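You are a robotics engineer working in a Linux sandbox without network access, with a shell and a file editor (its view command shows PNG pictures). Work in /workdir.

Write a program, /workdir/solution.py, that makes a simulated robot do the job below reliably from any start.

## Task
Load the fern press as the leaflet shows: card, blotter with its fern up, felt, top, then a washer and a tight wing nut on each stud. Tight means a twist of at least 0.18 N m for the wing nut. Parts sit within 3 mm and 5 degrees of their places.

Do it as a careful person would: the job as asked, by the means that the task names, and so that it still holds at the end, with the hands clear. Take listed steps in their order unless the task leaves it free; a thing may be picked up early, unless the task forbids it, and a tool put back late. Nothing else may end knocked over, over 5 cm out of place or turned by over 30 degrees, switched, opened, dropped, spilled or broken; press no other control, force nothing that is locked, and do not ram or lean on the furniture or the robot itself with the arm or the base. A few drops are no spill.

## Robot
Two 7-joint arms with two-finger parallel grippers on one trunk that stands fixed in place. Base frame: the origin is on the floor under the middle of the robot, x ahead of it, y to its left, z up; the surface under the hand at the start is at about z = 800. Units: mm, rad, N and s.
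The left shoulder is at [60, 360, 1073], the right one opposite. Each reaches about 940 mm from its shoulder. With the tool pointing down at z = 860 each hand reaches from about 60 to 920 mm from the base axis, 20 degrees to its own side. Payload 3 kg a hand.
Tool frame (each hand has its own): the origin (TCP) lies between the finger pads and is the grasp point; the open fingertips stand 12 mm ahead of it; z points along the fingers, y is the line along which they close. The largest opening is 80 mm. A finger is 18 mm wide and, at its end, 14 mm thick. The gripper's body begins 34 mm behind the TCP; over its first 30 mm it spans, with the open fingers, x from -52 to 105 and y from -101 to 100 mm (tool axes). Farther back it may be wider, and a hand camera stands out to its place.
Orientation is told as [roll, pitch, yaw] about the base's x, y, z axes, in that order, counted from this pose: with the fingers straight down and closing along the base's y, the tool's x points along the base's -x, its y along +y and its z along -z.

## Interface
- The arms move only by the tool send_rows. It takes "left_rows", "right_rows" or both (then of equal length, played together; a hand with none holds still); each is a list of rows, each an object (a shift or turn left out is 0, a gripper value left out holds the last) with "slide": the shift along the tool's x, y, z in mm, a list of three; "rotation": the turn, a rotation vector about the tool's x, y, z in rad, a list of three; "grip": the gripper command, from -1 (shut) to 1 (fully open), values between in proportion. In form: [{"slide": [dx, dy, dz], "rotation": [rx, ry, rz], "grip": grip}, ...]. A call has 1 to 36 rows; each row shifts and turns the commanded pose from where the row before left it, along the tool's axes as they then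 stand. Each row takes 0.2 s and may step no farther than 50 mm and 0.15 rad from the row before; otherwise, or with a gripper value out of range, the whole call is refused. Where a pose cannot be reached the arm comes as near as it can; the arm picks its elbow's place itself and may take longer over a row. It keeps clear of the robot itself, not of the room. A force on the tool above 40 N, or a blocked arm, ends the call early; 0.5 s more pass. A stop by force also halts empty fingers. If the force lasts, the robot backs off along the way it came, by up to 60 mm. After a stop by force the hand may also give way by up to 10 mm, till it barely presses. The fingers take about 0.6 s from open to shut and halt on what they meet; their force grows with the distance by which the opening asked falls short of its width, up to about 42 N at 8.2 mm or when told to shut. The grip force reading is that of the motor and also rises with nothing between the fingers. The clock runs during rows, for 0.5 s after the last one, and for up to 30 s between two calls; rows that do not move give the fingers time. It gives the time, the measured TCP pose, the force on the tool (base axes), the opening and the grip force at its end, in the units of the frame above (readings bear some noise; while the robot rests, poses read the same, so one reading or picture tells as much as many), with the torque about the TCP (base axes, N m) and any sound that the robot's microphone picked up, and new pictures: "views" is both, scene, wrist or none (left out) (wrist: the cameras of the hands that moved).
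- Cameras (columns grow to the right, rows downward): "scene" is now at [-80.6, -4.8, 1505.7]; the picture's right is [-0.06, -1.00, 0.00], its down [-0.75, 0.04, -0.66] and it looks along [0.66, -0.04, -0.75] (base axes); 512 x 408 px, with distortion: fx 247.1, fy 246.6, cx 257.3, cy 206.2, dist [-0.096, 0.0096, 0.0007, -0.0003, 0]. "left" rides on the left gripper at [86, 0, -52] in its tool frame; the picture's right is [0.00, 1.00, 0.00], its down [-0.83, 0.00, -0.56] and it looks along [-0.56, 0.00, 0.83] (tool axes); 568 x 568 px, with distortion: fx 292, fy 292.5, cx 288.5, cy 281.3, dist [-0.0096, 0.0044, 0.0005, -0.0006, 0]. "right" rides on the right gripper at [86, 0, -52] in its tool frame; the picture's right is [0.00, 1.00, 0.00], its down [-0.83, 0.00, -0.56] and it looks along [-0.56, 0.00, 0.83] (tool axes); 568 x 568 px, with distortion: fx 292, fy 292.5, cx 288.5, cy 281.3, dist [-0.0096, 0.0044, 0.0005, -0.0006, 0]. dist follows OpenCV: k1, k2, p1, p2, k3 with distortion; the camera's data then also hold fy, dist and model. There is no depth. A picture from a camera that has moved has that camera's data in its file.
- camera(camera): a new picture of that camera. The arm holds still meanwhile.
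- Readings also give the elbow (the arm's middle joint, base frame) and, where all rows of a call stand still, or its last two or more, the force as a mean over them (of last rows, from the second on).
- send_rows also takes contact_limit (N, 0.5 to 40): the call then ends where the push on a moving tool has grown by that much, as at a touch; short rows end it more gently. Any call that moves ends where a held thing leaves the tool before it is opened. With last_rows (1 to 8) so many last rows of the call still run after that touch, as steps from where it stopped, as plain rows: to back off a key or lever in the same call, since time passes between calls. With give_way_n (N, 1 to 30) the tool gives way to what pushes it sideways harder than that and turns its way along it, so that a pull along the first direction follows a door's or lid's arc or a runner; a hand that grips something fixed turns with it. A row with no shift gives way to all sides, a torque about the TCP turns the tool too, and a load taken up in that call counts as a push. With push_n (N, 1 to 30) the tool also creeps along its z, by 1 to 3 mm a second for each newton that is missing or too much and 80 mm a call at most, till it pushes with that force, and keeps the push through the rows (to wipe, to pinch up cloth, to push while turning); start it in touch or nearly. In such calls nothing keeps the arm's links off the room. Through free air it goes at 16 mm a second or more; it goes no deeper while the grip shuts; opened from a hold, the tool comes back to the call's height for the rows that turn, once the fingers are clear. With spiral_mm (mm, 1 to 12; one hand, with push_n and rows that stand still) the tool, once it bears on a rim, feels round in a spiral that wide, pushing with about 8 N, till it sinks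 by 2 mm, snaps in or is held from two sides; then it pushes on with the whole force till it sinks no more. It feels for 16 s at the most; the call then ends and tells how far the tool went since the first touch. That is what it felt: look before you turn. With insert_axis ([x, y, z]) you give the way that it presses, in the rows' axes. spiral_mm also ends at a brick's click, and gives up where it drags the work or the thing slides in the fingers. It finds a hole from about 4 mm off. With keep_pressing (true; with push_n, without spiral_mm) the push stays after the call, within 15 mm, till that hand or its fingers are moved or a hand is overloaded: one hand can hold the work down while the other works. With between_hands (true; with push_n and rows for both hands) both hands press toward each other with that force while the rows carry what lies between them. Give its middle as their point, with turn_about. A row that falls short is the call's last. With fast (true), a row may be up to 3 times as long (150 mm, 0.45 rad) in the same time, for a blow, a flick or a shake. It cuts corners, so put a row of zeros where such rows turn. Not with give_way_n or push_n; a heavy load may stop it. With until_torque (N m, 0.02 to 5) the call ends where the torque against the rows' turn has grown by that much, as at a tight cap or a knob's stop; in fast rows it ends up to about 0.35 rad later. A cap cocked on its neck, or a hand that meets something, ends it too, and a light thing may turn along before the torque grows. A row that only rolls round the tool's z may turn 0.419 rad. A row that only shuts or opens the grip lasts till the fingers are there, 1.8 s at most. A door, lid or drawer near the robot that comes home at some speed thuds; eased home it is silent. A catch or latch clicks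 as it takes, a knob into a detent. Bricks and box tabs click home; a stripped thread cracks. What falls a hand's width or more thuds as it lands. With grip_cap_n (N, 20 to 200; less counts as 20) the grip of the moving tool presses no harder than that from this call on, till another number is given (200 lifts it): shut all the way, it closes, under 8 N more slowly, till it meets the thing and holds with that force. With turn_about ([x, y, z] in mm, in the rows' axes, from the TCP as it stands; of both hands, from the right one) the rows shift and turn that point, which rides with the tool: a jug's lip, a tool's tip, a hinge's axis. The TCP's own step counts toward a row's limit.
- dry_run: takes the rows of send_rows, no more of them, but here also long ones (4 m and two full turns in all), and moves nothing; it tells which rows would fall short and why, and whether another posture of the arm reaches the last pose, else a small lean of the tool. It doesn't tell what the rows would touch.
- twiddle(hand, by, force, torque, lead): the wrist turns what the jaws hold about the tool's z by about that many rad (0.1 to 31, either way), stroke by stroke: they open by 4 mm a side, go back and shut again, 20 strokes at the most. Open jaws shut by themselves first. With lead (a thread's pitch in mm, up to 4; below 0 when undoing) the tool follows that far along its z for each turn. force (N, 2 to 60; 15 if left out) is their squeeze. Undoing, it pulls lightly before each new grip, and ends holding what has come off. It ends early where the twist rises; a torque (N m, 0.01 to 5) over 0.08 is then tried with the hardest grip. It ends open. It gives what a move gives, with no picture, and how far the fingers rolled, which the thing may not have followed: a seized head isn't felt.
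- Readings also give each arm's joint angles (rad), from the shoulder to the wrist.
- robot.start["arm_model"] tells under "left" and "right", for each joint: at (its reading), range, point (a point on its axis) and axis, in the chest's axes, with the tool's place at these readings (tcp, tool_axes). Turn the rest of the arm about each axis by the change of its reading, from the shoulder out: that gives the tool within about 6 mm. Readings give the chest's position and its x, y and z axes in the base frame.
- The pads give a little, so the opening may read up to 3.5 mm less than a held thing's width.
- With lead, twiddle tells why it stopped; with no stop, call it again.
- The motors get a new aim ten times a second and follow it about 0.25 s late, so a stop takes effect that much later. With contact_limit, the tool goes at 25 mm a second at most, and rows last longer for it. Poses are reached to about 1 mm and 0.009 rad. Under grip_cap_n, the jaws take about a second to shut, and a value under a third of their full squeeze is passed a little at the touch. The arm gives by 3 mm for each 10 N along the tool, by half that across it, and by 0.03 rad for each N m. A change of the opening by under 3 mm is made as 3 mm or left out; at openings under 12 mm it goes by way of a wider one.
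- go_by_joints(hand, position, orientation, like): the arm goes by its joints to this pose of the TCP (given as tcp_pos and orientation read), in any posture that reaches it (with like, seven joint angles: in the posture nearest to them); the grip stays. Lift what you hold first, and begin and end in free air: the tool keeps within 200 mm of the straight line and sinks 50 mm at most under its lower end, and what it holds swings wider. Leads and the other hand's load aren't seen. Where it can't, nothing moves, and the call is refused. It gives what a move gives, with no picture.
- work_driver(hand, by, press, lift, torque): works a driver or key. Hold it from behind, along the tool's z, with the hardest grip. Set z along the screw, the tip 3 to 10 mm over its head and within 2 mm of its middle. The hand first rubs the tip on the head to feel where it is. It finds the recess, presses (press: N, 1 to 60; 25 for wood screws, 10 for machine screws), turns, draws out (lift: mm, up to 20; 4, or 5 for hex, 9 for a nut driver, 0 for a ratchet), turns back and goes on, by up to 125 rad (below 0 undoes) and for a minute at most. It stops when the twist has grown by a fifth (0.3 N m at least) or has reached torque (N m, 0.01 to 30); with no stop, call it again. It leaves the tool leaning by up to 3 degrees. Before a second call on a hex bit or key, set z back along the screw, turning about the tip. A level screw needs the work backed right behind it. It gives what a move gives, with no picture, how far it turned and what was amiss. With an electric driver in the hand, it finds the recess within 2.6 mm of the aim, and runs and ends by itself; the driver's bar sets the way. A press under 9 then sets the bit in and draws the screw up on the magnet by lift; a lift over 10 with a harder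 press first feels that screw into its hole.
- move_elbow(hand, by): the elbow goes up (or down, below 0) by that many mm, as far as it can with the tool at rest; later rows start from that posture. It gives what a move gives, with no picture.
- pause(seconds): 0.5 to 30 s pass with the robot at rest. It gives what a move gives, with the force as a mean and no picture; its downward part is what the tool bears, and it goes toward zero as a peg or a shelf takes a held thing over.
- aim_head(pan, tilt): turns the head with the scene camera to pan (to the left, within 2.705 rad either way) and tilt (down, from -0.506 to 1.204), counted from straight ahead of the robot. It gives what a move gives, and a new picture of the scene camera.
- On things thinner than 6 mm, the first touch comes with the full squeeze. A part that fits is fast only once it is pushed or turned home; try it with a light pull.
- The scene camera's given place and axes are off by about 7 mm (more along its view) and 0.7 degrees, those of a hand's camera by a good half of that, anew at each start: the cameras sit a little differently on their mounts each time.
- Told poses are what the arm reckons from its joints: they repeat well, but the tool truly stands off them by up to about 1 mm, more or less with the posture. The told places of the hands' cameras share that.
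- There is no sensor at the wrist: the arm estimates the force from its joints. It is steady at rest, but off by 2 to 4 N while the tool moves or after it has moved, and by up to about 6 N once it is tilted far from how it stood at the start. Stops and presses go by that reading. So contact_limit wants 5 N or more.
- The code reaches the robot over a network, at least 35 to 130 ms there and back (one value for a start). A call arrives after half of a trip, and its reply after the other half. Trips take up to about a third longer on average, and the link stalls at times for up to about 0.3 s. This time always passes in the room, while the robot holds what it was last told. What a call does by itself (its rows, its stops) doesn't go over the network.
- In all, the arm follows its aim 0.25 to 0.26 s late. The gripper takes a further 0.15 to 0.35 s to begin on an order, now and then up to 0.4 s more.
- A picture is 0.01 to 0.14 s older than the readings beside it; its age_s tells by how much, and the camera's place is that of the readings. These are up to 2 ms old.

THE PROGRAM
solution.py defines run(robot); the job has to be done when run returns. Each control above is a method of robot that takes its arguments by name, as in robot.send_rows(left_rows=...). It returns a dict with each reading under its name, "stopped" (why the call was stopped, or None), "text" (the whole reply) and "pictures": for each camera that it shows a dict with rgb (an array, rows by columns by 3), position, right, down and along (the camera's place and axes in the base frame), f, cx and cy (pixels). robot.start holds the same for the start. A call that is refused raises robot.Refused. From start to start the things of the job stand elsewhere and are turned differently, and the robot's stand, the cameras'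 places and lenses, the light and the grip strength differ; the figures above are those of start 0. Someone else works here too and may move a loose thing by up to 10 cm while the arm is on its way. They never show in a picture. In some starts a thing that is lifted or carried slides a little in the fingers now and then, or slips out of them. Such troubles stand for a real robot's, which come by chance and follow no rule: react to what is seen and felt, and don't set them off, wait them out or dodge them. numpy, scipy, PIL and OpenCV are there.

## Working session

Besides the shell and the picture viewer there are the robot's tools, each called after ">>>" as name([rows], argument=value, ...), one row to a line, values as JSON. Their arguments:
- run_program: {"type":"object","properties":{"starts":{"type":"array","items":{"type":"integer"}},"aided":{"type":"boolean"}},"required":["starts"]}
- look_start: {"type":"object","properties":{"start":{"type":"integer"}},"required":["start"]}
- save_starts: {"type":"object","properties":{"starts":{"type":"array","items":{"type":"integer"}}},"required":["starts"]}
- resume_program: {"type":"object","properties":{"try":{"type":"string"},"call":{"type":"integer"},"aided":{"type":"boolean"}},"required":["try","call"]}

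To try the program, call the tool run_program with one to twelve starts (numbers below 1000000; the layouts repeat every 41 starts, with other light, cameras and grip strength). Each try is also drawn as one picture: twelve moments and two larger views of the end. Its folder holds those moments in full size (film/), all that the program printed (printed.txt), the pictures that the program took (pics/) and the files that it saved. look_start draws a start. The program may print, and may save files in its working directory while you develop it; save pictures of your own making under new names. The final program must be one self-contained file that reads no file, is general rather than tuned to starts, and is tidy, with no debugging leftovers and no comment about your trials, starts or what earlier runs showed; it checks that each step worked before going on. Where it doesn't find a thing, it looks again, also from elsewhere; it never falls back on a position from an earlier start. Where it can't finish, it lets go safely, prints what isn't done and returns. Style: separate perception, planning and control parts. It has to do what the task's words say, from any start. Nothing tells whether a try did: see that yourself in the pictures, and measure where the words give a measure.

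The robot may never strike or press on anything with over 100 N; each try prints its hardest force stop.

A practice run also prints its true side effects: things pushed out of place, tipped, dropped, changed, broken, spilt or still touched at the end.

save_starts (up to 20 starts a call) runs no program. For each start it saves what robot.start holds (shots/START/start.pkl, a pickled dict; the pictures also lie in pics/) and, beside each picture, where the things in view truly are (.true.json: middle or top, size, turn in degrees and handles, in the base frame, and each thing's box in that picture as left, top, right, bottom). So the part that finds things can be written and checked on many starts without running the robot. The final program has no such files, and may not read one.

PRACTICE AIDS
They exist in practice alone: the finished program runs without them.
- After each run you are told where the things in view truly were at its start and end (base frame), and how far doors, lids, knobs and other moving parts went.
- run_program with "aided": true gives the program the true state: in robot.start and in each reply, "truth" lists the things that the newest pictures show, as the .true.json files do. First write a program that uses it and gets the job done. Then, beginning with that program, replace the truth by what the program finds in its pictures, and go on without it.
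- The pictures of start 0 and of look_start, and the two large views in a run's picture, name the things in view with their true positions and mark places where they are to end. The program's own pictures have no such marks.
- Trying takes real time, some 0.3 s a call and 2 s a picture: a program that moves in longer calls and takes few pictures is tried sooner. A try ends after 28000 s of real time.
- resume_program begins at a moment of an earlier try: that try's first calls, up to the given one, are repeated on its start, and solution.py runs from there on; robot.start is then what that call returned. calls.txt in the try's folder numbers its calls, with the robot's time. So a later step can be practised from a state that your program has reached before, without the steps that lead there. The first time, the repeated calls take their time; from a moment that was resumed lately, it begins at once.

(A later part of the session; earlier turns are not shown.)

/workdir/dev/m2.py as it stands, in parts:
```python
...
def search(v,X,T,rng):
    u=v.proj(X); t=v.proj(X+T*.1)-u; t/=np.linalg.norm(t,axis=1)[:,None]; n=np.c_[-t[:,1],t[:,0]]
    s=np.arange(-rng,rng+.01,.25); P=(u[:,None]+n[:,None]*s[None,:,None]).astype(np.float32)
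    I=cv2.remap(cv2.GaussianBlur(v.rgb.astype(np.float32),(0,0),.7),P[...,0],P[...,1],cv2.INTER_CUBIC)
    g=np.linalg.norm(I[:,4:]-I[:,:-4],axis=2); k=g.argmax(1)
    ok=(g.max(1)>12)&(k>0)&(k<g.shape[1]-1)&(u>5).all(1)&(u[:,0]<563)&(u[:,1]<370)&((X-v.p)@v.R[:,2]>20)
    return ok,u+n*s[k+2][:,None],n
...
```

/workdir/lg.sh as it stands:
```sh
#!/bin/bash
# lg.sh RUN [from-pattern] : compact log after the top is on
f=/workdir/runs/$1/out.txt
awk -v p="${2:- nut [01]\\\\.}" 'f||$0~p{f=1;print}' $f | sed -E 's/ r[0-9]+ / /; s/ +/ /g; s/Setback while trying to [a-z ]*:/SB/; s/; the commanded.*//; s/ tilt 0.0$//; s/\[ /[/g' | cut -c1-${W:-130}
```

>>> run_program(starts=[121,207,317,360,372,447,473,530,568,580,633,672])

```text
start 121: the program ran to its end; ended at 903 s after 560 calls; force stops 0; side effects: none; picture: runs/029_start121/film.png
truly, at the start (base frame, mm): brown backing card middle [745.0, -315.0, 879.0], turned -90.0 degrees; fern blotter middle [635.0, -315.0, 879.0], turned -90.0 degrees; blue felt pad middle [690.0, -315.0, 879.0], turned -90.0 degrees; press top middle [680.0, 115.0, 839.0], turned -90.0 degrees; washer middle [530.0, -25.0, 818.0], turned -90.0 degrees; washer middle [530.0, -75.0, 818.0], turned -90.0 degrees; washer middle [530.0, -125.0, 818.0], turned -90.0 degrees; washer middle [530.0, -175.0, 818.0], turned -90.0 degrees; wing nut middle [672.0, 1.0, 816.0], turned -172.0 degrees; wing nut middle [624.0, -3.0, 816.0], turned -172.0 degrees; wing nut middle [493.0, -265.0, 816.0], turned 159.0 degrees; wing nut middle [571.0, -264.0, 816.0], turned -158.0 degrees; press base middle [675.0, -100.0, 838.0], turned -90.0 degrees; fern press board middle [630.0, -100.0, 814.0], turned -90.0 degrees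; fern press leaflet middle [940.0, 92.0, 933.0], turned -89.0 degrees
truly, at the end (base frame, mm): brown backing card middle [673.0, -100.0, 828.0], turned 89.0 degrees; fern blotter middle [676.0, -101.0, 832.0], turned -91.0 degrees; blue felt pad middle [674.0, -101.0, 837.0], turned 89.0 degrees; press top middle [675.0, -100.0, 856.0], turned -91.0 degrees; washer middle [735.0, -41.0, 853.0], turned -22.0 degrees; washer middle [615.0, -39.0, 853.0], turned -91.0 degrees; washer middle [614.0, -160.0, 853.0], turned 90.0 degrees; washer middle [734.0, -161.0, 853.0], turned 20.0 degrees; wing nut middle [735.0, -161.0, 868.0], turned 91.0 degrees; wing nut middle [735.0, -41.0, 868.0], turned -89.0 degrees; wing nut middle [615.0, -40.0, 868.0], turned 91.0 degrees; wing nut middle [615.0, -160.0, 868.0], turned 90.0 degrees; unstapled canvas middle [570.0, 700.0, 810.0], turned 90.0 degrees
truly, parts that move: top plan chest drawer slides from 0 (shut) to 613 (open) mm: 0 at the start, 0 to 0 on the way, 0 at the end

start 207: the program ran to its end; ended at 890 s after 566 calls; force stops 0; side effects: none; picture: runs/029_start207/film.png
truly, at the start (base frame, mm): brown backing card middle [545.0, -315.0, 879.0], turned -90.0 degrees; fern blotter middle [435.0, -315.0, 879.0], turned -90.0 degrees; blue felt pad middle [490.0, -315.0, 879.0], turned -90.0 degrees; press top middle [480.0, 115.0, 839.0], turned -90.0 degrees; washer middle [330.0, -25.0, 818.0], turned -90.0 degrees; washer middle [330.0, -75.0, 818.0], turned -90.0 degrees; washer middle [330.0, -125.0, 818.0], turned -90.0 degrees; washer middle [330.0, -175.0, 818.0], turned -90.0 degrees; wing nut middle [330.0, 160.0, 818.0], turned -120.0 degrees; wing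 nut middle [271.0, -105.0, 807.0], turned 30.0 degrees; wing nut middle [274.0, -246.0, 808.0], turned 156.0 degrees; wing nut middle [392.0, -287.0, 816.0], turned 71.0 degrees; press base middle [475.0, -100.0, 838.0], turned -90.0 degrees; fern press board middle [430.0, -100.0, 814.0], turned -90.0 degrees
truly, at the end (base frame, mm): brown backing card middle [472.0, -100.0, 828.0], turned 90.0 degrees; fern blotter middle [476.0, -100.0, 832.0], turned -90.0 degrees; blue felt pad middle [475.0, -100.0, 837.0], turned 90.0 degrees; press top middle [474.0, -100.0, 856.0], turned -90.0 degrees; washer middle [415.0, -160.0, 853.0], turned -21.0 degrees; washer middle [414.0, -40.0, 853.0], turned -90.0 degrees; washer middle [535.0, -160.0, 853.0], turned -90.0 degrees; washer middle [535.0, -40.0, 853.0], turned 23.0 degrees; wing nut middle [414.0, -160.0, 868.0], turned 90.0 degrees; wing nut middle [534.0, -40.0, 868.0], turned -89.0 degrees; wing nut middle [414.0, -40.0, 868.0], turned -90.0 degrees; wing nut middle [534.0, -160.0, 868.0], turned 91.0 degrees; staple gun lever middle [575.0, 728.0, 937.0], turned to -0.0 degrees (shut 0.0, open 22.0); unstapled canvas middle [370.0, 700.0, 810.0], turned 90.0 degrees; rinsing jar middle [570.0, -720.0, 850.0], turned 90.0 degrees; staple gun middle [590.0, 730.0, 852.0], turned -170.0 degrees
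truly, parts that move: staple gun lever turns from 0 (shut) to 22 (open) degrees: -0 at the start, -0 to -0 on the way, -0 at the end

start 317: the program ran to its end; ended at 872 s after 564 calls; force stops 1, the hardest at 40 N; side effects: none; picture: runs/029_start317/film.png
truly, at the start (base frame, mm): brown backing card middle [595.0, -315.0, 879.0], turned -90.0 degrees; fern blotter middle [485.0, -315.0, 879.0], turned -90.0 degrees; blue felt pad middle [540.0, -315.0, 879.0], turned -90.0 degrees; press top middle [530.0, 115.0, 839.0], turned -90.0 degrees; washer middle [380.0, -25.0, 818.0], turned -90.0 degrees; washer middle [380.0, -75.0, 818.0], turned -90.0 degrees; washer middle [380.0, -125.0, 818.0], turned -90.0 degrees; washer middle [380.0, -175.0, 818.0], turned -90.0 degrees; wing nut middle [380.0, 160.0, 818.0], turned -120.0 degrees; wing nut middle [421.0, 25.0, 816.0], turned -64.0 degrees; wing nut middle [333.0, -281.0, 813.0], turned 164.0 degrees; wing nut middle [391.0, -329.0, 816.0], turned 35.0 degrees; press base middle [525.0, -100.0, 838.0], turned -90.0 degrees; fern press leaflet middle [803.0, 102.0, 933.0], turned -88.0 degrees; fern press board middle [480.0, -100.0, 814.0], turned -90.0 degrees
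truly, at the end (base frame, mm): brown backing card middle [522.0, -100.0, 828.0], turned 90.0 degrees; fern blotter middle [526.0, -100.0, 832.0], turned -90.0 degrees; blue felt pad middle [524.0, -99.0, 837.0], turned 90.0 degrees; press top middle [524.0, -100.0, 856.0], turned -90.0 degrees; washer middle [585.0, -40.0, 853.0], turned -20.0 degrees; washer middle [465.0, -40.0, 853.0], turned -89.0 degrees; washer middle [464.0, -160.0, 853.0], turned 90.0 degrees; washer middle [585.0, -160.0, 853.0], turned 24.0 degrees; wing nut middle [464.0, -40.0, 868.0], turned 89.0 degrees; wing nut middle [584.0, -160.0, 868.0], turned 90.0 degrees; wing nut middle [464.0, -160.0, 868.0], turned 89.0 degrees; wing nut middle [584.0, -40.0, 868.0], turned 89.0 degrees; unstapled canvas middle [420.0, 700.0, 810.0], turned 90.0 degrees; staple gun lever middle [625.0, 727.0, 937.0], turned to -0.0 degrees (shut 0.0, open 22.0); tube tray middle [360.0, -900.0, 815.0], turned 90.0 degrees; rinsing jar middle [620.0, -720.0, 850.0], turned 90.0 degrees
truly, parts that move: staple gun lever turns from 0 (shut) to 22 (open) degrees: -0 at the start, -0 to -0 on the way, -0 at the end; top plan chest drawer slides from 0 (shut) to 613 (open) mm: 0 at the start, 0 to 0 on the way, 0 at the end

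start 360: the program ran to its end; ended at 966 s after 606 calls; force stops 1, the hardest at 49 N; side effects: none; picture: runs/029_start360/film.png
truly, at the start (base frame, mm): brown backing card middle [545.0, -265.0, 879.0], turned -90.0 degrees; fern blotter middle [435.0, -265.0, 879.0], turned -90.0 degrees; blue felt pad middle [490.0, -265.0, 879.0], turned -90.0 degrees; press top middle [480.0, 165.0, 839.0], turned -90.0 degrees; washer middle [330.0, 25.0, 818.0], turned -90.0 degrees; washer middle [330.0, -25.0, 818.0], turned -90.0 degrees; washer middle [330.0, -75.0, 818.0], turned -90.0 degrees; washer middle [330.0, -125.0, 818.0], turned -90.0 degrees; wing nut middle [330.0, 210.0, 818.0], turned -120.0 degrees; wing nut middle [279.0, -52.0, 816.0], turned -79.0 degrees; wing nut middle [304.0, -248.0, 816.0], turned -151.0 degrees; wing nut middle [279.0, -378.0, 807.0], turned 81.0 degrees; fern press leaflet middle [729.0, 154.0, 933.0], turned -93.0 degrees; press base middle [475.0, -50.0, 838.0], turned -90.0 degrees; fern press board middle [430.0, -50.0, 814.0], turned -90.0 degrees
truly, at the end (base frame, mm): brown backing card middle [475.0, -50.0, 828.0], turned 90.0 degrees; fern blotter middle [475.0, -50.0, 832.0], turned -90.0 degrees; blue felt pad middle [473.0, -50.0, 837.0], turned 90.0 degrees; press top middle [475.0, -50.0, 856.0], turned -90.0 degrees; washer middle [535.0, 10.0, 853.0], turned -22.0 degrees; washer middle [414.0, 10.0, 853.0], turned -90.0 degrees; washer middle [415.0, -110.0, 853.0], turned 91.0 degrees; washer middle [535.0, -109.0, 853.0], turned 21.0 degrees; wing nut middle [416.0, -110.0, 868.0], turned 83.0 degrees; wing nut middle [536.0, -109.0, 868.0], turned 91.0 degrees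; wing nut middle [534.0, 11.0, 868.0], turned 95.0 degrees; wing nut middle [414.0, 10.0, 868.0], turned 90.0 degrees; staple gun lever middle [575.0, 778.0, 937.0], turned to -0.0 degrees (shut 0.0, open 22.0); unstapled canvas middle [370.0, 750.0, 810.0], turned 90.0 degrees; rinsing jar middle [570.0, -670.0, 850.0], turned 90.0 degrees; tube tray middle [310.0, -850.0, 815.0], turned 90.0 degrees
truly, parts that move: staple gun lever turns from 0 (shut) to 22 (open) degrees: -0 at the start, -0 to -0 on the way, -0 at the end; top plan chest drawer slides from 0 (shut) to 613 (open) mm: 0 at the start, 0 to 0 on the way, 0 at the end

start 372: the program ran to its end; ended at 1257 s after 817 calls; force stops 0; side effects: none; picture: runs/029_start372/film.png
truly, at the start (base frame, mm): brown backing card middle [545.0, -215.0, 879.0], turned -90.0 degrees; fern blotter middle [435.0, -215.0, 879.0], turned -90.0 degrees; blue felt pad middle [490.0, -215.0, 879.0], turned -90.0 degrees; press top middle [480.0, 215.0, 839.0], turned -90.0 degrees; wing nut middle [330.0, 260.0, 818.0], turned -120.0 degrees; wing nut middle [273.0, 137.0, 810.0], turned -19.0 degrees; wing nut middle [294.0, -164.0, 816.0], turned -56.0 degrees; wing nut middle [369.0, -217.0, 816.0], turned 166.0 degrees; fern press leaflet middle [711.0, 202.0, 933.0], turned -89.0 degrees; press base middle [475.0, 0.0, 838.0], turned -90.0 degrees; fern press board middle [430.0, 0.0, 814.0], turned -90.0 degrees; dish of linseed oil middle [840.0, -80.0, 811.0], turned 90.0 degrees; paint dish middle [850.0, -200.0, 811.0], turned 90.0 degrees; hair dryer switch middle [818.0, 562.0, 851.0], turned to -12.0 degrees (shut -12.0, open 12.0); hair dryer middle [833.0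, 518.0, 836.0], turned -90.0 degrees
truly, at the end (base frame, mm): brown backing card middle [476.0, -1.0, 828.0], turned 90.0 degrees; fern blotter middle [476.0, -1.0, 832.0], turned -90.0 degrees; blue felt pad middle [475.0, -1.0, 837.0], turned 90.0 degrees; press top middle [476.0, 0.0, 856.0], turned -90.0 degrees; washer middle [536.0, 60.0, 853.0], turned -17.0 degrees; washer middle [416.0, 59.0, 853.0], turned -90.0 degrees; washer middle [416.0, -61.0, 853.0], turned 69.0 degrees; washer middle [536.0, -60.0, 853.0], turned 25.0 degrees; wing nut middle [416.0, 60.0, 868.0], turned 90.0 degrees; wing nut middle [536.0, -61.0, 868.0], turned 89.0 degrees; wing nut middle [536.0, 59.0, 868.0], turned 89.0 degrees; wing nut middle [416.0, -60.0, 868.0], turned 90.0 degrees; unstapled canvas middle [370.0, 800.0, 810.0], turned 90.0 degrees; tube tray middle [310.0, -800.0, 815.0], turned 90.0 degrees; staple gun lever middle [575.0, 827.0, 937.0], turned to -0.0 degrees (shut 0.0, open 22.0); rinsing jar middle [570.0, -620.0, 850.0], turned 90.0 degrees
truly, parts that move: hair dryer switch turns from -12 (shut) to 12 (open) degrees: -12 at the start, -12 to -12 on the way, -12 at the end; staple gun lever turns from 0 (shut) to 22 (open) degrees: -0 at the start, -0 to -0 on the way, -0 at the end; top plan chest drawer slides from 0 (shut) to 613 (open) mm: 0 at the start, 0 to 0 on the way, 0 at the end

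start 447: the program ran to its end; ended at 907 s after 574 calls; force stops 0; side effects: none; picture: runs/029_start447/film.png
truly, at the start (base frame, mm): brown backing card middle [545.0, -365.0, 879.0], turned -90.0 degrees; fern blotter middle [435.0, -365.0, 879.0], turned -90.0 degrees; blue felt pad middle [490.0, -365.0, 879.0], turned -90.0 degrees; press top middle [480.0, 65.0, 839.0], turned -90.0 degrees; washer middle [330.0, -75.0, 818.0], turned -90.0 degrees; washer middle [330.0, -125.0, 818.0], turned -90.0 degrees; washer middle [330.0, -175.0, 818.0], turned -90.0 degrees; washer middle [330.0, -225.0, 818.0], turned -90.0 degrees; wing nut middle [318.0, -27.0, 816.0], turned 116.0 degrees; wing nut middle [272.0, -202.0, 807.0], turned 100.0 degrees; wing nut middle [301.0, -298.0, 816.0], turned -60.0 degrees; wing nut middle [400.0, -336.0, 816.0], turned -122.0 degrees; press base middle [475.0, -150.0, 838.0], turned -90.0 degrees; fern press board middle [430.0, -150.0, 814.0], turned -90.0 degrees; fern press leaflet middle [730.0, 40.0, 933.0], turned -90.0 degrees; rinsing jar middle [570.0, -770.0, 850.0], turned 90.0 degrees
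truly, at the end (base frame, mm): brown backing card middle [471.0, -150.0, 828.0], turned 90.0 degrees; fern blotter middle [472.0, -150.0, 832.0], turned -90.0 degrees; blue felt pad middle [473.0, -150.0, 837.0], turned 90.0 degrees; press top middle [475.0, -150.0, 856.0], turned -90.0 degrees; washer middle [535.0, -210.0, 853.0], turned 163.0 degrees; washer middle [415.0, -210.0, 853.0], turned -90.0 degrees; washer middle [415.0, -90.0, 853.0], turned -90.0 degrees; washer middle [535.0, -90.0, 853.0], turned 16.0 degrees; wing nut middle [534.0, -90.0, 868.0], turned -89.0 degrees; wing nut middle [414.0, -90.0, 868.0], turned 90.0 degrees; wing nut middle [414.0, -210.0, 868.0], turned -91.0 degrees; wing nut middle [534.0, -210.0, 868.0], turned 90.0 degrees; staple gun lever middle [575.0, 678.0, 937.0], turned to -0.0 degrees (shut 0.0, open 22.0); unstapled canvas middle [370.0, 650.0, 810.0], turned 90.0 degrees; staple gun middle [590.0, 680.0, 852.0], turned -170.0 degrees; rinsing jar middle [570.0, -770.0, 850.0], turned 90.0 degrees
truly, parts that move: staple gun lever turns from 0 (shut) to 22 (open) degrees: -0 at the start, -0 to -0 on the way, -0 at the end; top plan chest drawer slides from 0 (shut) to 613 (open) mm: 0 at the start, 0 to 0 on the way, 0 at the end

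start 473: the program ran to its end; ended at 13147 s after 7681 calls; force stops 0; side effects: none; picture: runs/029_start473/film.png
truly, at the start (base frame, mm): brown backing card middle [595.0, -265.0, 879.0], turned -90.0 degrees; fern blotter middle [485.0, -265.0, 879.0], turned -90.0 degrees; blue felt pad middle [540.0, -265.0, 879.0], turned -90.0 degrees; press top middle [530.0, 165.0, 839.0], turned -90.0 degrees; washer middle [380.0, 25.0, 818.0], turned -90.0 degrees; washer middle [380.0, -25.0, 818.0], turned -90.0 degrees; washer middle [380.0, -75.0, 818.0], turned -90.0 degrees; washer middle [380.0, -125.0, 818.0], turned -90.0 degrees; wing nut middle [380.0, 210.0, 818.0], turned -120.0 degrees; wing nut middle [380.0, 120.0, 818.0], turned -100.0 degrees; wing nut middle [320.0, -183.0, 807.0], turned 137.0 degrees; fern press leaflet middle [822.0, 143.0, 933.0], turned -89.0 degrees; press base middle [525.0, -50.0, 838.0], turned -90.0 degrees; fern press board middle [480.0, -50.0, 814.0], turned -90.0 degrees; hair dryer switch middle [868.0, 513.0, 851.0], turned to -12.0 degrees (shut -12.0, open 12.0)
truly, at the end (base frame, mm): brown backing card middle [525.0, -48.0, 828.0], turned 90.0 degrees; blue felt pad middle [530.0, -168.0, 836.0], turned -16.0 degrees; press top middle [528.0, -47.0, 853.0], turned -90.0 degrees; washer middle [587.0, 13.0, 847.0], turned -22.0 degrees; washer middle [467.0, 12.0, 847.0], turned -90.0 degrees; washer middle [468.0, -108.0, 853.0], turned 90.0 degrees; washer middle [587.0, -107.0, 853.0], turned 21.0 degrees; wing nut middle [380.0, 210.0, 818.0], turned -120.0 degrees; wing nut middle [380.0, 120.0, 818.0], turned -100.0 degrees; wing nut middle [320.0, -183.0, 807.0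], turned 137.0 degrees; wing nut middle [641.0, -281.0, 807.0], turned 119.0 degrees; unstapled canvas middle [420.0, 750.0, 810.0], turned 90.0 degrees; tube tray middle [360.0, -850.0, 815.0], turned 90.0 degrees; rinsing jar middle [620.0, -670.0, 850.0], turned 90.0 degrees
truly, parts that move: hair dryer switch turns from -12 (shut) to 12 (open) degrees: -12 at the start, -12 to -12 on the way, -12 at the end; staple gun lever turns from 0 (shut) to 22 (open) degrees: -0 at the start, -0 to -0 on the way, -0 at the end

start 530: the program ran to its end; ended at 1771 s after 1061 calls; force stops 0; side effects: none; picture: runs/029_start530/film.png
truly, at the start (base frame, mm): brown backing card middle [545.0, -315.0, 879.0], turned -90.0 degrees; fern blotter middle [435.0, -315.0, 879.0], turned -90.0 degrees; blue felt pad middle [490.0, -315.0, 879.0], turned -90.0 degrees; press top middle [480.0, 115.0, 839.0], turned -90.0 degrees; washer middle [330.0, -25.0, 818.0], turned -90.0 degrees; washer middle [330.0, -75.0, 818.0], turned -90.0 degrees; washer middle [330.0, -125.0, 818.0], turned -90.0 degrees; washer middle [330.0, -175.0, 818.0], turned -90.0 degrees; wing nut middle [330.0, 160.0, 818.0], turned -120.0 degrees; wing nut middle [373.0, -220.0, 816.0], turned 18.0 degrees; wing nut middle [303.0, -263.0, 816.0], turned -134.0 degrees; wing nut middle [461.0, -300.0, 816.0], turned -88.0 degrees; press base middle [475.0, -100.0, 838.0], turned -90.0 degrees; fern press board middle [430.0, -100.0, 814.0], turned -90.0 degrees; fern press leaflet middle [730.0, 90.0, 933.0], turned -90.0 degrees; rinsing jar middle [570.0, -720.0, 850.0], turned 90.0 degrees
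truly, at the end (base frame, mm): brown backing card middle [471.0, -100.0, 828.0], turned 89.0 degrees; fern blotter middle [475.0, -101.0, 832.0], turned -90.0 degrees; blue felt pad middle [473.0, -101.0, 837.0], turned 90.0 degrees; press top middle [474.0, -100.0, 856.0], turned -90.0 degrees; washer middle [414.0, -160.0, 853.0], turned -19.0 degrees; washer middle [414.0, -40.0, 853.0], turned -90.0 degrees; washer middle [534.0, -161.0, 853.0], turned -89.0 degrees; washer middle [534.0, -41.0, 853.0], turned 16.0 degrees; wing nut middle [413.0, -159.0, 868.0], turned 90.0 degrees; wing nut middle [534.0, -40.0, 868.0], turned 89.0 degrees; wing nut middle [414.0, -39.0, 868.0], turned -90.0 degrees; wing nut middle [533.0, -160.0, 868.0], turned 90.0 degrees; staple gun lever middle [575.0, 727.0, 937.0], turned to -0.0 degrees (shut 0.0, open 22.0); unstapled canvas middle [370.0, 700.0, 810.0], turned 90.0 degrees; rinsing jar middle [570.0, -720.0, 850.0], turned 90.0 degrees; staple gun middle [590.0, 730.0, 852.0], turned -170.0 degrees
truly, parts that move: staple gun lever turns from 0 (shut) to 22 (open) degrees: -0 at the start, -0 to -0 on the way, -0 at the end

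start 568: the program ran to its end; ended at 813 s after 514 calls; force stops 0; side effects: none; picture: runs/029_start568/film.png
truly, at the start (base frame, mm): brown backing card middle [595.0, -265.0, 879.0], turned -90.0 degrees; fern blotter middle [485.0, -265.0, 879.0], turned -90.0 degrees; blue felt pad middle [540.0, -265.0, 879.0], turned -90.0 degrees; press top middle [530.0, 165.0, 839.0], turned -90.0 degrees; wing nut middle [380.0, 210.0, 818.0], turned -120.0 degrees; wing nut middle [324.0, -89.0, 808.0], turned 143.0 degrees; wing nut middle [335.0, -309.0, 816.0], turned -20.0 degrees; wing nut middle [414.0, -261.0, 816.0], turned 11.0 degrees; fern press leaflet middle [776.0, 152.0, 933.0], turned -88.0 degrees; press base middle [525.0, -50.0, 838.0], turned -90.0 degrees; fern press board middle [480.0, -50.0, 814.0], turned -90.0 degrees; blunt pencil middle [714.0, -590.0, 803.0], turned 95.0 degrees; paint dish middle [900.0, -250.0, 811.0], turned 90.0 degrees; paint dish middle [910.0, -345.0, 811.0], turned 90.0 degrees; paint dish middle [900.0, -440.0, 811.0], turned 90.0 degrees; blunt pencil middle [742.0, -600.0, 803.0], turned 91.0 degrees
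truly, at the end (base frame, mm): brown backing card middle [522.0, -49.0, 828.0], turned 90.0 degrees; fern blotter middle [523.0, -49.0, 832.0], turned -89.0 degrees; blue felt pad middle [522.0, -49.0, 837.0], turned 90.0 degrees; press top middle [524.0, -49.0, 856.0], turned -90.0 degrees; washer middle [584.0, 11.0, 853.0], turned -22.0 degrees; washer middle [464.0, 10.0, 853.0], turned -90.0 degrees; washer middle [465.0, -109.0, 853.0], turned 90.0 degrees; wing nut middle [584.0, 11.0, 868.0], turned 89.0 degrees; wing nut middle [585.0, -109.0, 868.0], turned -88.0 degrees; wing nut middle [464.0, 11.0, 868.0], turned 89.0 degrees; wing nut middle [465.0, -109.0, 868.0], turned 89.0 degrees; unstapled canvas middle [420.0, 750.0, 810.0], turned 90.0 degrees; staple gun lever middle [625.0, 778.0, 937.0], turned to -0.0 degrees (shut 0.0, open 22.0); tube tray middle [360.0, -850.0, 815.0], turned 90.0 degrees; rinsing jar middle [620.0, -670.0, 850.0], turned 90.0 degrees
truly, parts that move: staple gun lever turns from 0 (shut) to 22 (open) degrees: -0 at the start, -0 to -0 on the way, -0 at the end; top plan chest drawer slides from 0 (shut) to 613 (open) mm: 0 at the start, 0 to 0 on the way, 0 at the end

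start 580: the program ran to its end; ended at 756 s after 494 calls; force stops 0; side effects: none; picture: runs/029_start580/film.png
truly, at the start (base frame, mm): brown backing card middle [595.0, -215.0, 879.0], turned -90.0 degrees; fern blotter middle [485.0, -215.0, 879.0], turned -90.0 degrees; blue felt pad middle [540.0, -215.0, 879.0], turned -90.0 degrees; press top middle [530.0, 215.0, 839.0], turned -90.0 degrees; washer middle [380.0, 75.0, 818.0], turned -90.0 degrees; washer middle [380.0, 25.0, 818.0], turned -90.0 degrees; washer middle [380.0, -25.0, 818.0], turned -90.0 degrees; washer middle [380.0, -75.0, 818.0], turned -90.0 degrees; wing nut middle [380.0, 260.0, 818.0], turned -120.0 degrees; wing nut middle [428.0, 119.0, 816.0], turned 77.0 degrees; wing nut middle [447.0, -219.0, 816.0], turned -68.0 degrees; wing nut middle [356.0, -218.0, 816.0], turned -42.0 degrees; fern press leaflet middle [788.0, 194.0, 933.0], turned -90.0 degrees; press base middle [525.0, 0.0, 838.0], turned -90.0 degrees; fern press board middle [480.0, 0.0, 814.0], turned -90.0 degrees; paint dish middle [900.0, -200.0, 811.0], turned 90.0 degrees
truly, at the end (base frame, mm): brown backing card middle [522.0, 1.0, 828.0], turned 90.0 degrees; fern blotter middle [526.0, 1.0, 832.0], turned -90.0 degrees; blue felt pad middle [523.0, 0.0, 837.0], turned 90.0 degrees; press top middle [525.0, 1.0, 856.0], turned -90.0 degrees; washer middle [584.0, 60.0, 853.0], turned -25.0 degrees; washer middle [465.0, 61.0, 853.0], turned -90.0 degrees; washer middle [464.0, -59.0, 853.0], turned 89.0 degrees; wing nut middle [464.0, -59.0, 868.0], turned 89.0 degrees; wing nut middle [585.0, 60.0, 868.0], turned 88.0 degrees; wing nut middle [584.0, -60.0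, 868.0], turned 89.0 degrees; wing nut middle [465.0, 61.0, 868.0], turned 89.0 degrees; tube tray middle [360.0, -800.0, 815.0], turned 90.0 degrees; unstapled canvas middle [420.0, 800.0, 810.0], turned 90.0 degrees; staple gun lever middle [625.0, 828.0, 937.0], turned to -0.0 degrees (shut 0.0, open 22.0); rinsing jar middle [620.0, -620.0, 850.0], turned 90.0 degrees
truly, parts that move: staple gun lever turns from 0 (shut) to 22 (open) degrees: -0 at the start, -0 to -0 on the way, -0 at the end; top plan chest drawer slides from 0 (shut) to 613 (open) mm: 0 at the start, 0 to 0 on the way, 0 at the end

start 633: the program ran to its end; ended at 846 s after 522 calls; force stops 1, the hardest at 40 N; side effects: none; picture: runs/029_start633/film.png
truly, at the start (base frame, mm): brown backing card middle [595.0, -365.0, 879.0], turned -90.0 degrees; fern blotter middle [485.0, -365.0, 879.0], turned -90.0 degrees; blue felt pad middle [540.0, -365.0, 879.0], turned -90.0 degrees; press top middle [530.0, 65.0, 839.0], turned -90.0 degrees; washer middle [380.0, -75.0, 818.0], turned -90.0 degrees; washer middle [380.0, -125.0, 818.0], turned -90.0 degrees; washer middle [380.0, -175.0, 818.0], turned -90.0 degrees; washer middle [380.0, -225.0, 818.0], turned -90.0 degrees; wing nut middle [380.0, 110.0, 818.0], turned -120.0 degrees; wing nut middle [377.0, -29.0, 816.0], turned 129.0 degrees; wing nut middle [426.0, -365.0, 816.0], turned -3.0 degrees; wing nut middle [351.0, -356.0, 816.0], turned -166.0 degrees; press base middle [525.0, -150.0, 838.0], turned -90.0 degrees; fern press board middle [480.0, -150.0, 814.0], turned -90.0 degrees; fern press leaflet middle [790.0, 44.0, 933.0], turned -87.0 degrees
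truly, at the end (base frame, mm): brown backing card middle [521.0, -150.0, 828.0], turned 90.0 degrees; fern blotter middle [525.0, -150.0, 832.0], turned -91.0 degrees; blue felt pad middle [523.0, -150.0, 837.0], turned 90.0 degrees; press top middle [524.0, -150.0, 856.0], turned -90.0 degrees; washer middle [584.0, -90.0, 853.0], turned -23.0 degrees; washer middle [464.0, -90.0, 853.0], turned -90.0 degrees; washer middle [464.0, -210.0, 853.0], turned 90.0 degrees; washer middle [584.0, -210.0, 853.0], turned 20.0 degrees; wing nut middle [464.0, -90.0, 868.0], turned 89.0 degrees; wing nut middle [584.0, -90.0, 868.0], turned 88.0 degrees; wing nut middle [583.0, -210.0, 868.0], turned 90.0 degrees; wing nut middle [463.0, -210.0, 868.0], turned 89.0 degrees; unstapled canvas middle [420.0, 650.0, 810.0], turned 90.0 degrees; staple gun lever middle [625.0, 677.0, 937.0], turned to -0.0 degrees (shut 0.0, open 22.0); rinsing jar middle [620.0, -770.0, 850.0], turned 90.0 degrees; staple gun middle [640.0, 680.0, 852.0], turned -170.0 degrees
truly, parts that move: staple gun lever turns from 0 (shut) to 22 (open) degrees: -0 at the start, -0 to -0 on the way, -0 at the end; top plan chest drawer slides from 0 (shut) to 613 (open) mm: 0 at the start, 0 to 0 on the way, 0 at the end

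start 672: the program ran to its end; ended at 860 s after 538 calls; force stops 0; side effects: none; picture: runs/029_start672/film.png
truly, at the start (base frame, mm): brown backing card middle [645.0, -165.0, 879.0], turned -90.0 degrees; fern blotter middle [535.0, -165.0, 879.0], turned -90.0 degrees; blue felt pad middle [590.0, -165.0, 879.0], turned -90.0 degrees; press top middle [580.0, 265.0, 839.0], turned -90.0 degrees; washer middle [430.0, 125.0, 818.0], turned -90.0 degrees; washer middle [430.0, 75.0, 818.0], turned -90.0 degrees; washer middle [430.0, 25.0, 818.0], turned -90.0 degrees; wing nut middle [386.0, 41.0, 816.0], turned -87.0 degrees; wing nut middle [583.0, 154.0, 816.0], turned -140.0 degrees; wing nut middle [372.0, -272.0, 807.0], turned 48.0 degrees; wing nut middle [492.0, -110.0, 816.0], turned 107.0 degrees; press base middle [575.0, 50.0, 838.0], turned -90.0 degrees; fern press board middle [530.0, 50.0, 814.0], turned -90.0 degrees; fern press leaflet middle [840.0, 245.0, 933.0], turned -92.0 degrees
truly, at the end (base frame, mm): brown backing card middle [575.0, 50.0, 828.0], turned 90.0 degrees; fern blotter middle [576.0, 50.0, 832.0], turned -90.0 degrees; blue felt pad middle [574.0, 50.0, 837.0], turned 90.0 degrees; press top middle [576.0, 50.0, 856.0], turned -90.0 degrees; washer middle [636.0, 110.0, 853.0], turned -16.0 degrees; washer middle [516.0, 111.0, 853.0], turned -95.0 degrees; washer middle [516.0, -9.0, 853.0], turned 90.0 degrees; washer middle [636.0, -10.0, 853.0], turned 16.0 degrees; wing nut middle [635.0, -10.0, 868.0], turned 90.0 degrees; wing nut middle [636.0, 110.0, 868.0], turned -88.0 degrees; wing nut middle [516.0, 110.0, 868.0], turned 91.0 degrees; wing nut middle [515.0, -10.0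, 868.0], turned -91.0 degrees; tube tray middle [410.0, -750.0, 815.0], turned 90.0 degrees; unstapled canvas middle [470.0, 850.0, 810.0], turned 90.0 degrees
truly, parts that move: top plan chest drawer slides from 0 (shut) to 613 (open) mm: 0 at the start, 0 to 0 on the way, 0 at the end
```

```bash
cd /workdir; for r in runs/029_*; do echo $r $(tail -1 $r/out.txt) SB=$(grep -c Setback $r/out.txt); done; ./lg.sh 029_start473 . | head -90
```

```text
runs/029_start121 903s r1561 #560 END real 1561 cpu 46 pictures 136 SB=0
runs/029_start207 890s r1577 #566 END real 1577 cpu 42 pictures 131 SB=0
runs/029_start317 872s r1527 #564 END real 1527 cpu 43 pictures 136 SB=0
runs/029_start360 966s r1559 #606 END real 1559 cpu 57 pictures 168 SB=4
runs/029_start372 1257s r2129 #817 END real 2129 cpu 82 pictures 208 SB=4
runs/029_start447 907s r1617 #574 END real 1617 cpu 44 pictures 142 SB=3
runs/029_start473 13147s r16797 #7681 END real 16797 cpu 4469 pictures 3511 SB=25
runs/029_start530 1771s r2893 #1061 END real 2893 cpu 83 pictures 248 SB=4
runs/029_start568 812s r1441 #514 END real 1441 cpu 40 pictures 126 SB=0
runs/029_start580 756s r1295 #494 END real 1295 cpu 36 pictures 120 SB=0
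runs/029_start633 846s r1445 #522 END real 1445 cpu 42 pictures 138 SB=0
runs/029_start672 860s r1488 #538 END real 1488 cpu 42 pictures 135 SB=0
26s #12 [3] press base 0.00 [525.7 -48.9 810.2] yaw -0.1
37s #20 [7] press base 0.00 [525.7 -49. 809.8] yaw -0.7
37s #20 [7] press base 0.89 [525.5 -49.1 810. ] yaw -0.0
46s #28 [11] card 0.89 [595.9 -264.9 879.8] yaw 177.9 tilt 90.2
48s #30 [12] card 0.90 [595.8 -264.8 879.7] yaw -155.7 tilt 90.1
66s #38 [14] held card 0.81 [533.8 -48.7 920. ] yaw 0.2 tilt 32.9
66s #38 [14] press base 0.80 [525.4 -48.6 809.7] yaw 0.0
68s #40 [15] held card 0.88 [532.2 -47.9 874.1] yaw 0.2 tilt 32.7
68s #40 [15] press base 0.79 [525.1 -48.4 809.9] yaw -0.3
92s #53 [16] press base 0.94 [525.6 -49.6 810.1] yaw -0.0
92s #53 [16] laid card 0.91 [524.4 -48.9 828.1] yaw -0.0
95s #55 [17] blotter 0.92 [485.7 -264.8 879.5] yaw -167.8 tilt 90.1
98s #57 [18] blotter 0.95 [485.6 -264.6 880. ] yaw -135.9 tilt 90.1
111s #64 [20] held blotter 0.84 [534.6 -47.4 925.5] yaw 0.0 tilt 33.2
111s #64 [20] press base 0.79 [525.8 -50.5 809.5] yaw 0.2
114s #66 [21] held blotter 0.82 [533.8 -50.3 877.9] yaw 0.3 tilt 33.2
114s #66 [21] press base 0.78 [525.2 -48. 809.9] yaw -0.3
134s #78 [22] press base 0.81 [525.6 -49.4 809.5] yaw -0.0
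134s #78 [22] laid blotter 1.00 [527.5 -49.2 832.1] yaw -0.2
141s #85 [23] press base 0.79 [525.5 -49.3 810. ] yaw 0.1
141s #85 [23] laid blotter 0.97 [527.4 -48.8 832.1] yaw -0.1
148s #91 [24] press base 0.79 [525.3 -49.6 809.9] yaw 0.1
148s #91 [24] laid blotter 0.99 [527.1 -49.2 832.1] yaw -0.2
151s #93 [25] felt 0.93 [541. -264.8 879.9] yaw 179.6 tilt 90.3
153s #95 [26] felt 0.91 [540.8 -264.7 880. ] yaw -155.1 tilt 90.2
162s #99 !! lay_sheet<load_sheet ['heard: thud', 'stopped in row 17 (right hand): the held thing left the tool
162s #99 SB stopped in row 17 (right hand): the held thing left the tool
164s #101 [27] press base 0.63 [525.5 -49.3 810. ] yaw 0.1
165s #103 [28] press base 0.62 [525.7 -49.5 810.1] yaw 0.1
165s #103 [28] laid felt 0.62 [520.9 -51.2 837.1] yaw 0.0
174s #109 [29] press base 0.62 [525.7 -49.6 810. ] yaw 0.1
174s #109 [29] laid felt 0.60 [520.9 -51.3 837.1] yaw -0.1
183s #115 [30] press base 0.60 [525.4 -49.4 810. ] yaw 0.1
183s #115 [30] laid felt 0.65 [523. -51.1 837.1] yaw -0.1
192s #122 [31] press base 0.63 [525.6 -49.6 810. ] yaw 0.1
192s #122 [31] laid felt 0.60 [520.7 -51.4 837.1] yaw -0.0
192s #122 SB the felt lies off its place
195s #124 [32] press base 0.59 [525.5 -49.4 810.1] yaw 0.2
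196s #126 [33] press base 0.62 [525.4 -49.5 810.1] yaw 0.1
196s #126 [33] laid felt 0.59 [520.5 -51.2 837.1] yaw -0.0
206s #132 [34] press base 0.61 [525.5 -49.3 810. ] yaw 0.1
206s #132 [34] laid felt 0.62 [520.6 -50.9 837.1] yaw 0.0
217s #141 [35] press base 0.62 [525.6 -49.3 809.8] yaw 0.1
217s #141 [35] laid felt 0.60 [520.6 -51.1 837.1] yaw -0.0
226s #147 [36] press base 0.61 [525.4 -49.5 809.9] yaw 0.1
226s #147 [36] laid felt 0.59 [520.4 -51.1 837.1] yaw -0.0
226s #147 SB the felt lies off its place
229s #149 [37] press base 0.62 [525.4 -49.7 810.2] yaw 0.1
230s #151 [38] press base 0.63 [525.4 -49.5 809.8] yaw 0.1
230s #151 [38] laid felt 0.65 [522.6 -51.1 837.1] yaw -0.1
239s #157 [39] press base 0.62 [525.5 -49.7 809.8] yaw 0.1
239s #157 [39] laid felt 0.66 [522.9 -51.3 837.1] yaw -0.1
247s #163 [40] press base 0.62 [525.4 -49.7 810.1] yaw 0.1
247s #163 [40] laid felt 0.60 [520.5 -51.3 837.1] yaw -0.0
257s #169 [41] press base 0.63 [525.5 -49.5 809.8] yaw 0.1
257s #169 [41] laid felt 0.59 [520.4 -51.2 837.1] yaw -0.1
257s #169 SB the felt lies off its place
259s #171 [42] press base 0.60 [525.4 -49.6 809.9] yaw 0.2
261s #173 [43] press base 0.63 [525.4 -49.4 809.9] yaw 0.1
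261s #173 [43] laid felt 0.62 [520.5 -51. 837.1] yaw 0.0
270s #179 [44] press base 0.62 [525.7 -49.6 810. ] yaw 0.1
270s #179 [44] laid felt 0.66 [523.4 -51.4 837.1] yaw -0.0
278s #185 [45] press base 0.62 [525.8 -49.3 810. ] yaw 0.1
278s #185 [45] laid felt 0.63 [523.4 -51. 837.1] yaw -0.0
286s #191 [46] press base 0.63 [525.6 -49.7 809.8] yaw 0.1
286s #191 [46] laid felt 0.68 [523. -51.5 837.1] yaw -0.0
296s #195 [47] top 0.99 [530.2 165.6 823.7] yaw 0.0
308s #205 [48] held top 0.76 [550.6 -49.7 889.5] yaw 0.1 tilt 0.2
308s #205 [48] press base 0.92 [525.6 -49.8 809.9] yaw 0.1
310s #207 [49] held top 0.77 [548.5 -50.3 875.7] yaw 0.3 tilt 0.7
310s #207 [49] press base 0.92 [525.6 -49.8 810. ] yaw 0.1
314s #211 SB the top did not go over the studs
324s #218 [50] press base 0.67 [525.3 -49.7 810.2] yaw 0.1
327s #220 [51] top 1.00 [531.5 166.2 824.3] yaw 0.0 tilt 0.3
339s #230 [52] held top 0.72 [551.4 -50.4 889.3] yaw 0.1 tilt 0.5
339s #230 [52] press base 0.91 [525.6 -49.6 810.2] yaw 0.0
340s #232 [53] held top 0.74 [548.7 -50.9 875. ] yaw 0.3 tilt 1.0
340s #232 [53] press base 0.93 [525.5 -49.5 810.1] yaw 0.0
345s #236 SB the top did not go over the studs
356s #243 [54] press base 0.68 [525.2 -49.6 810.1] yaw 0.1
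358s #245 [55] top 0.99 [532.2 166.6 823.8] yaw 0.3 tilt 0.5
368s #253 [56] held top 0.77 [549.2 -50.1 890.9] yaw -0.1 tilt 0.6
368s #253 [56] press base 0.92 [525.6 -49.9 810.1] yaw 0.0
370s #255 [57] held top 0.72 [547.1 -49.5 875.4] yaw -0.2 tilt 0.4
370s #255 [57] press base 0.93 [525.3 -49.7 810. ] yaw 0.1
374s #259 SB the top did not go over the studs
385s #266 [58] press base 0.65 [526.5 -49.5 810. ] yaw 0.0
387s #268 [59] top 0.90 [531.3 167.5 823.6] yaw 1.3 tilt 1.2
399s #278 [60] held top 0.77 [551.1 -49.7 890.1] yaw -0.1 tilt 0.3
399s #278 [60] press base 0.91 [526.8 -49.6 810.2] yaw -0.1
```

View /workdir/runs/029_start473/film.png

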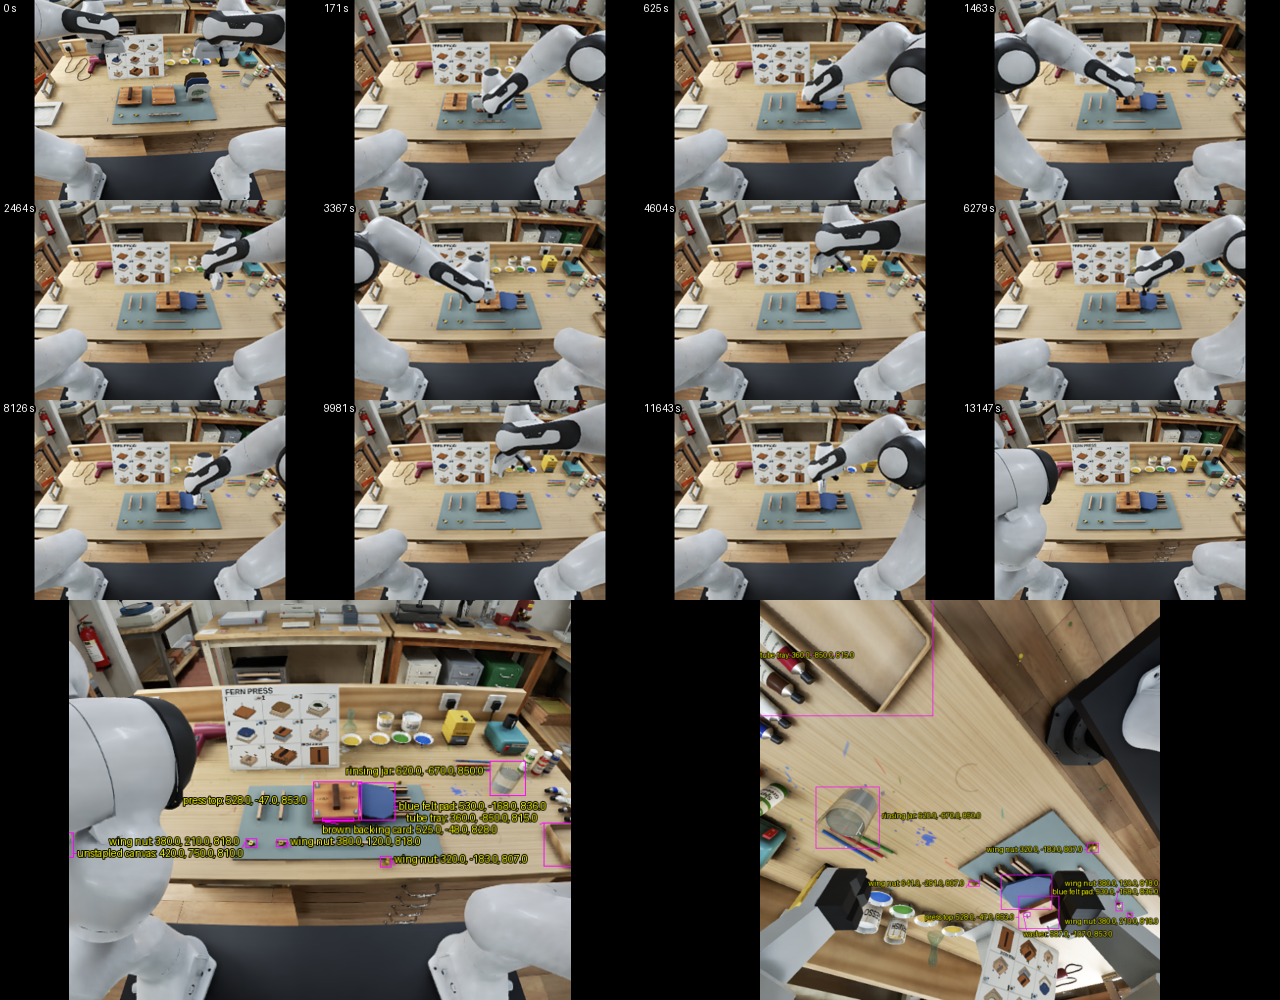

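```bash
cd /workdir
for r in 121 207 317 360 372 447 530 568 580 633 672; do python3 - $r <<'E'
import sys,re
b=None;o=[]
for l in open(f'/workdir/runs/029_start{sys.argv[1]}/out.txt'):
    m=re.search(r'\] (press base|laid \w+) ([\d.]+) \[\s*(\S+)\s+(\S+)\s+(\S+?)\s*\] yaw (\S+) tilt (\S+)',l)
    if not m: continue
    p=float(m[3]),float(m[4])
    if m[1]=='press base': b=p
    else: o.append(f"{m[1][5]}{m[2][1:]}({p[0]-b[0]:.1f},{p[1]-b[1]:.1f})"+(f"t{m[7]}" if float(m[7]) else ''))
print(sys.argv[1],*o)
E
done; for r in 317 360 372 447 530 633; do echo == $r; grep -E 'Setback|!!' runs/029_start$r/out.txt | grep -v 'contact_limit\|a touch' | sed -E 's/ r[0-9]+ / /; s/ +/ /g; s/Setback while trying to [a-z ]*:/SB/' | cut -c1-170; done
```

```text
121 c.91(-1.1,0.7) b.00(2.7,0.1) b.00(0.5,-0.1) f.96(-2.0,0.1) f.94(-0.4,-0.2)
207 c.88(-0.8,0.4) b.00(1.4,0.1) f.88(-2.7,0.5) f.97(0.2,0.1)
317 c.81(-1.0,0.4) b.99(2.7,-0.2) b.99(1.2,-0.3) f.93(-2.8,0.2) f.93(-0.1,0.4)
360 c.90(-1.9,0.1) c.96(0.4,0.0) b.96(0.2,-0.6) f.97(-1.6,0.1)
372 c.82(-1.1,-1.4) b.94(-3.2,-0.3) b.00(-0.7,-0.4) f.93(-2.1,0.0) f.94(-0.3,0.3)
447 c.88(-1.3,0.5) b.97(-1.7,0.2) f.93(-2.9,0.2) f.96(-2.0,0.3) f.94(-1.7,0.3)
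530 c.84(-1.2,1.4) b.99(0.8,0.0) f.91(-3.5,0.0) f.90(-0.7,-0.1)
568 c.76(-0.7,-1.2) b.88(-1.5,0.0) f.85(-1.7,-0.3)
580 c.91(-1.3,0.5) b.00(2.1,0.2) b.96(1.7,0.1) f.94(-1.8,0.0) f.94(-1.0,-0.1)
633 c.81(-1.7,0.2) b.00(0.9,-0.3) f.91(-1.9,-0.2) f.90(-1.0,0.1)
672 c.84(-1.1,0.4) b.97(-2.1,0.0) b.99(-0.1,0.2) f.93(-1.8,0.1)
== 317
339s #223 !! probe<pick ['stopped in row 5 (right hand): the force on the tool passed its limit at 40 N (the readings are from after the stop); the commanded pose is now 
488s #331 !! probe<set_down ['stopped in row 11 (left hand): the held thing left the tool; the commanded pose is now the measured one']
719s #471 !! probe<set_down ['stopped in row 10 (left hand): the held thing left the tool; the commanded pose is now the measured one']
== 360
390s #244 !! grip<pick ['stopped in row 1 (left hand): the force on the tool passed its limit at 49 N (the readings are from after the stop); the commanded pose is now th
406s #256 SB the washer on its stud is not where it was looked for
752s #474 !! set_down<turn_nut ['stopped in row 8 (left hand): the held thing left the tool; the commanded pose is now the measured one']
752s #474 SB stopped in row 8 (left hand): the held thing left the tool; the commanded pose is now the measured one
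848s #536 !! turn_nut<pick_nut ['stopped in row 4 (left hand): the held thing left the tool; the commanded pose is now the measured one']
848s #536 SB stopped in row 4 (left hand): the held thing left the tool; the commanded pose is now the measured one
885s #560 !! set_down<turn_nut ['heard: thud', 'stopped in row 5 (left hand): the held thing left the tool; the commanded pose is now the measured one']
885s #560 SB stopped in row 5 (left hand): the held thing left the tool; the commanded pose is now the measured one
== 372
426s #291 SB the hole did not go over the stud
835s #555 !! set_down<turn_nut ['heard: thud', 'stopped in row 5 (right hand): the held thing left the tool; the commanded pose is now the measured one']
835s #555 SB stopped in row 5 (right hand): the held thing left the tool; the commanded pose is now the measured one
1041s #683 SB the fingers missed
1051s #691 SB the nut is not where it was looked for
== 447
72s #40 !! lay_sheet<load_sheet ['right hand out of reach, approached as far as the arm can: row 3 (row 3: joint 6 at its end (1 is at the shoulder); short by 9.0 mm and 
72s #40 SB the pose is out of reach
580s #368 SB the fingers missed
589s #376 SB the nut is not where it was looked for
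== 530
992s #601 SB the nut does not stand up
1192s #719 SB the nut does not stand up
1392s #836 SB the nut does not stand up
1600s #955 SB the nut does not stand up
== 633
488s #320 !! settle<pick ['stopped in row 1 (left hand): the force on the tool passed its limit at 40 N (the readings are from after the stop); the commanded pose is now 
```

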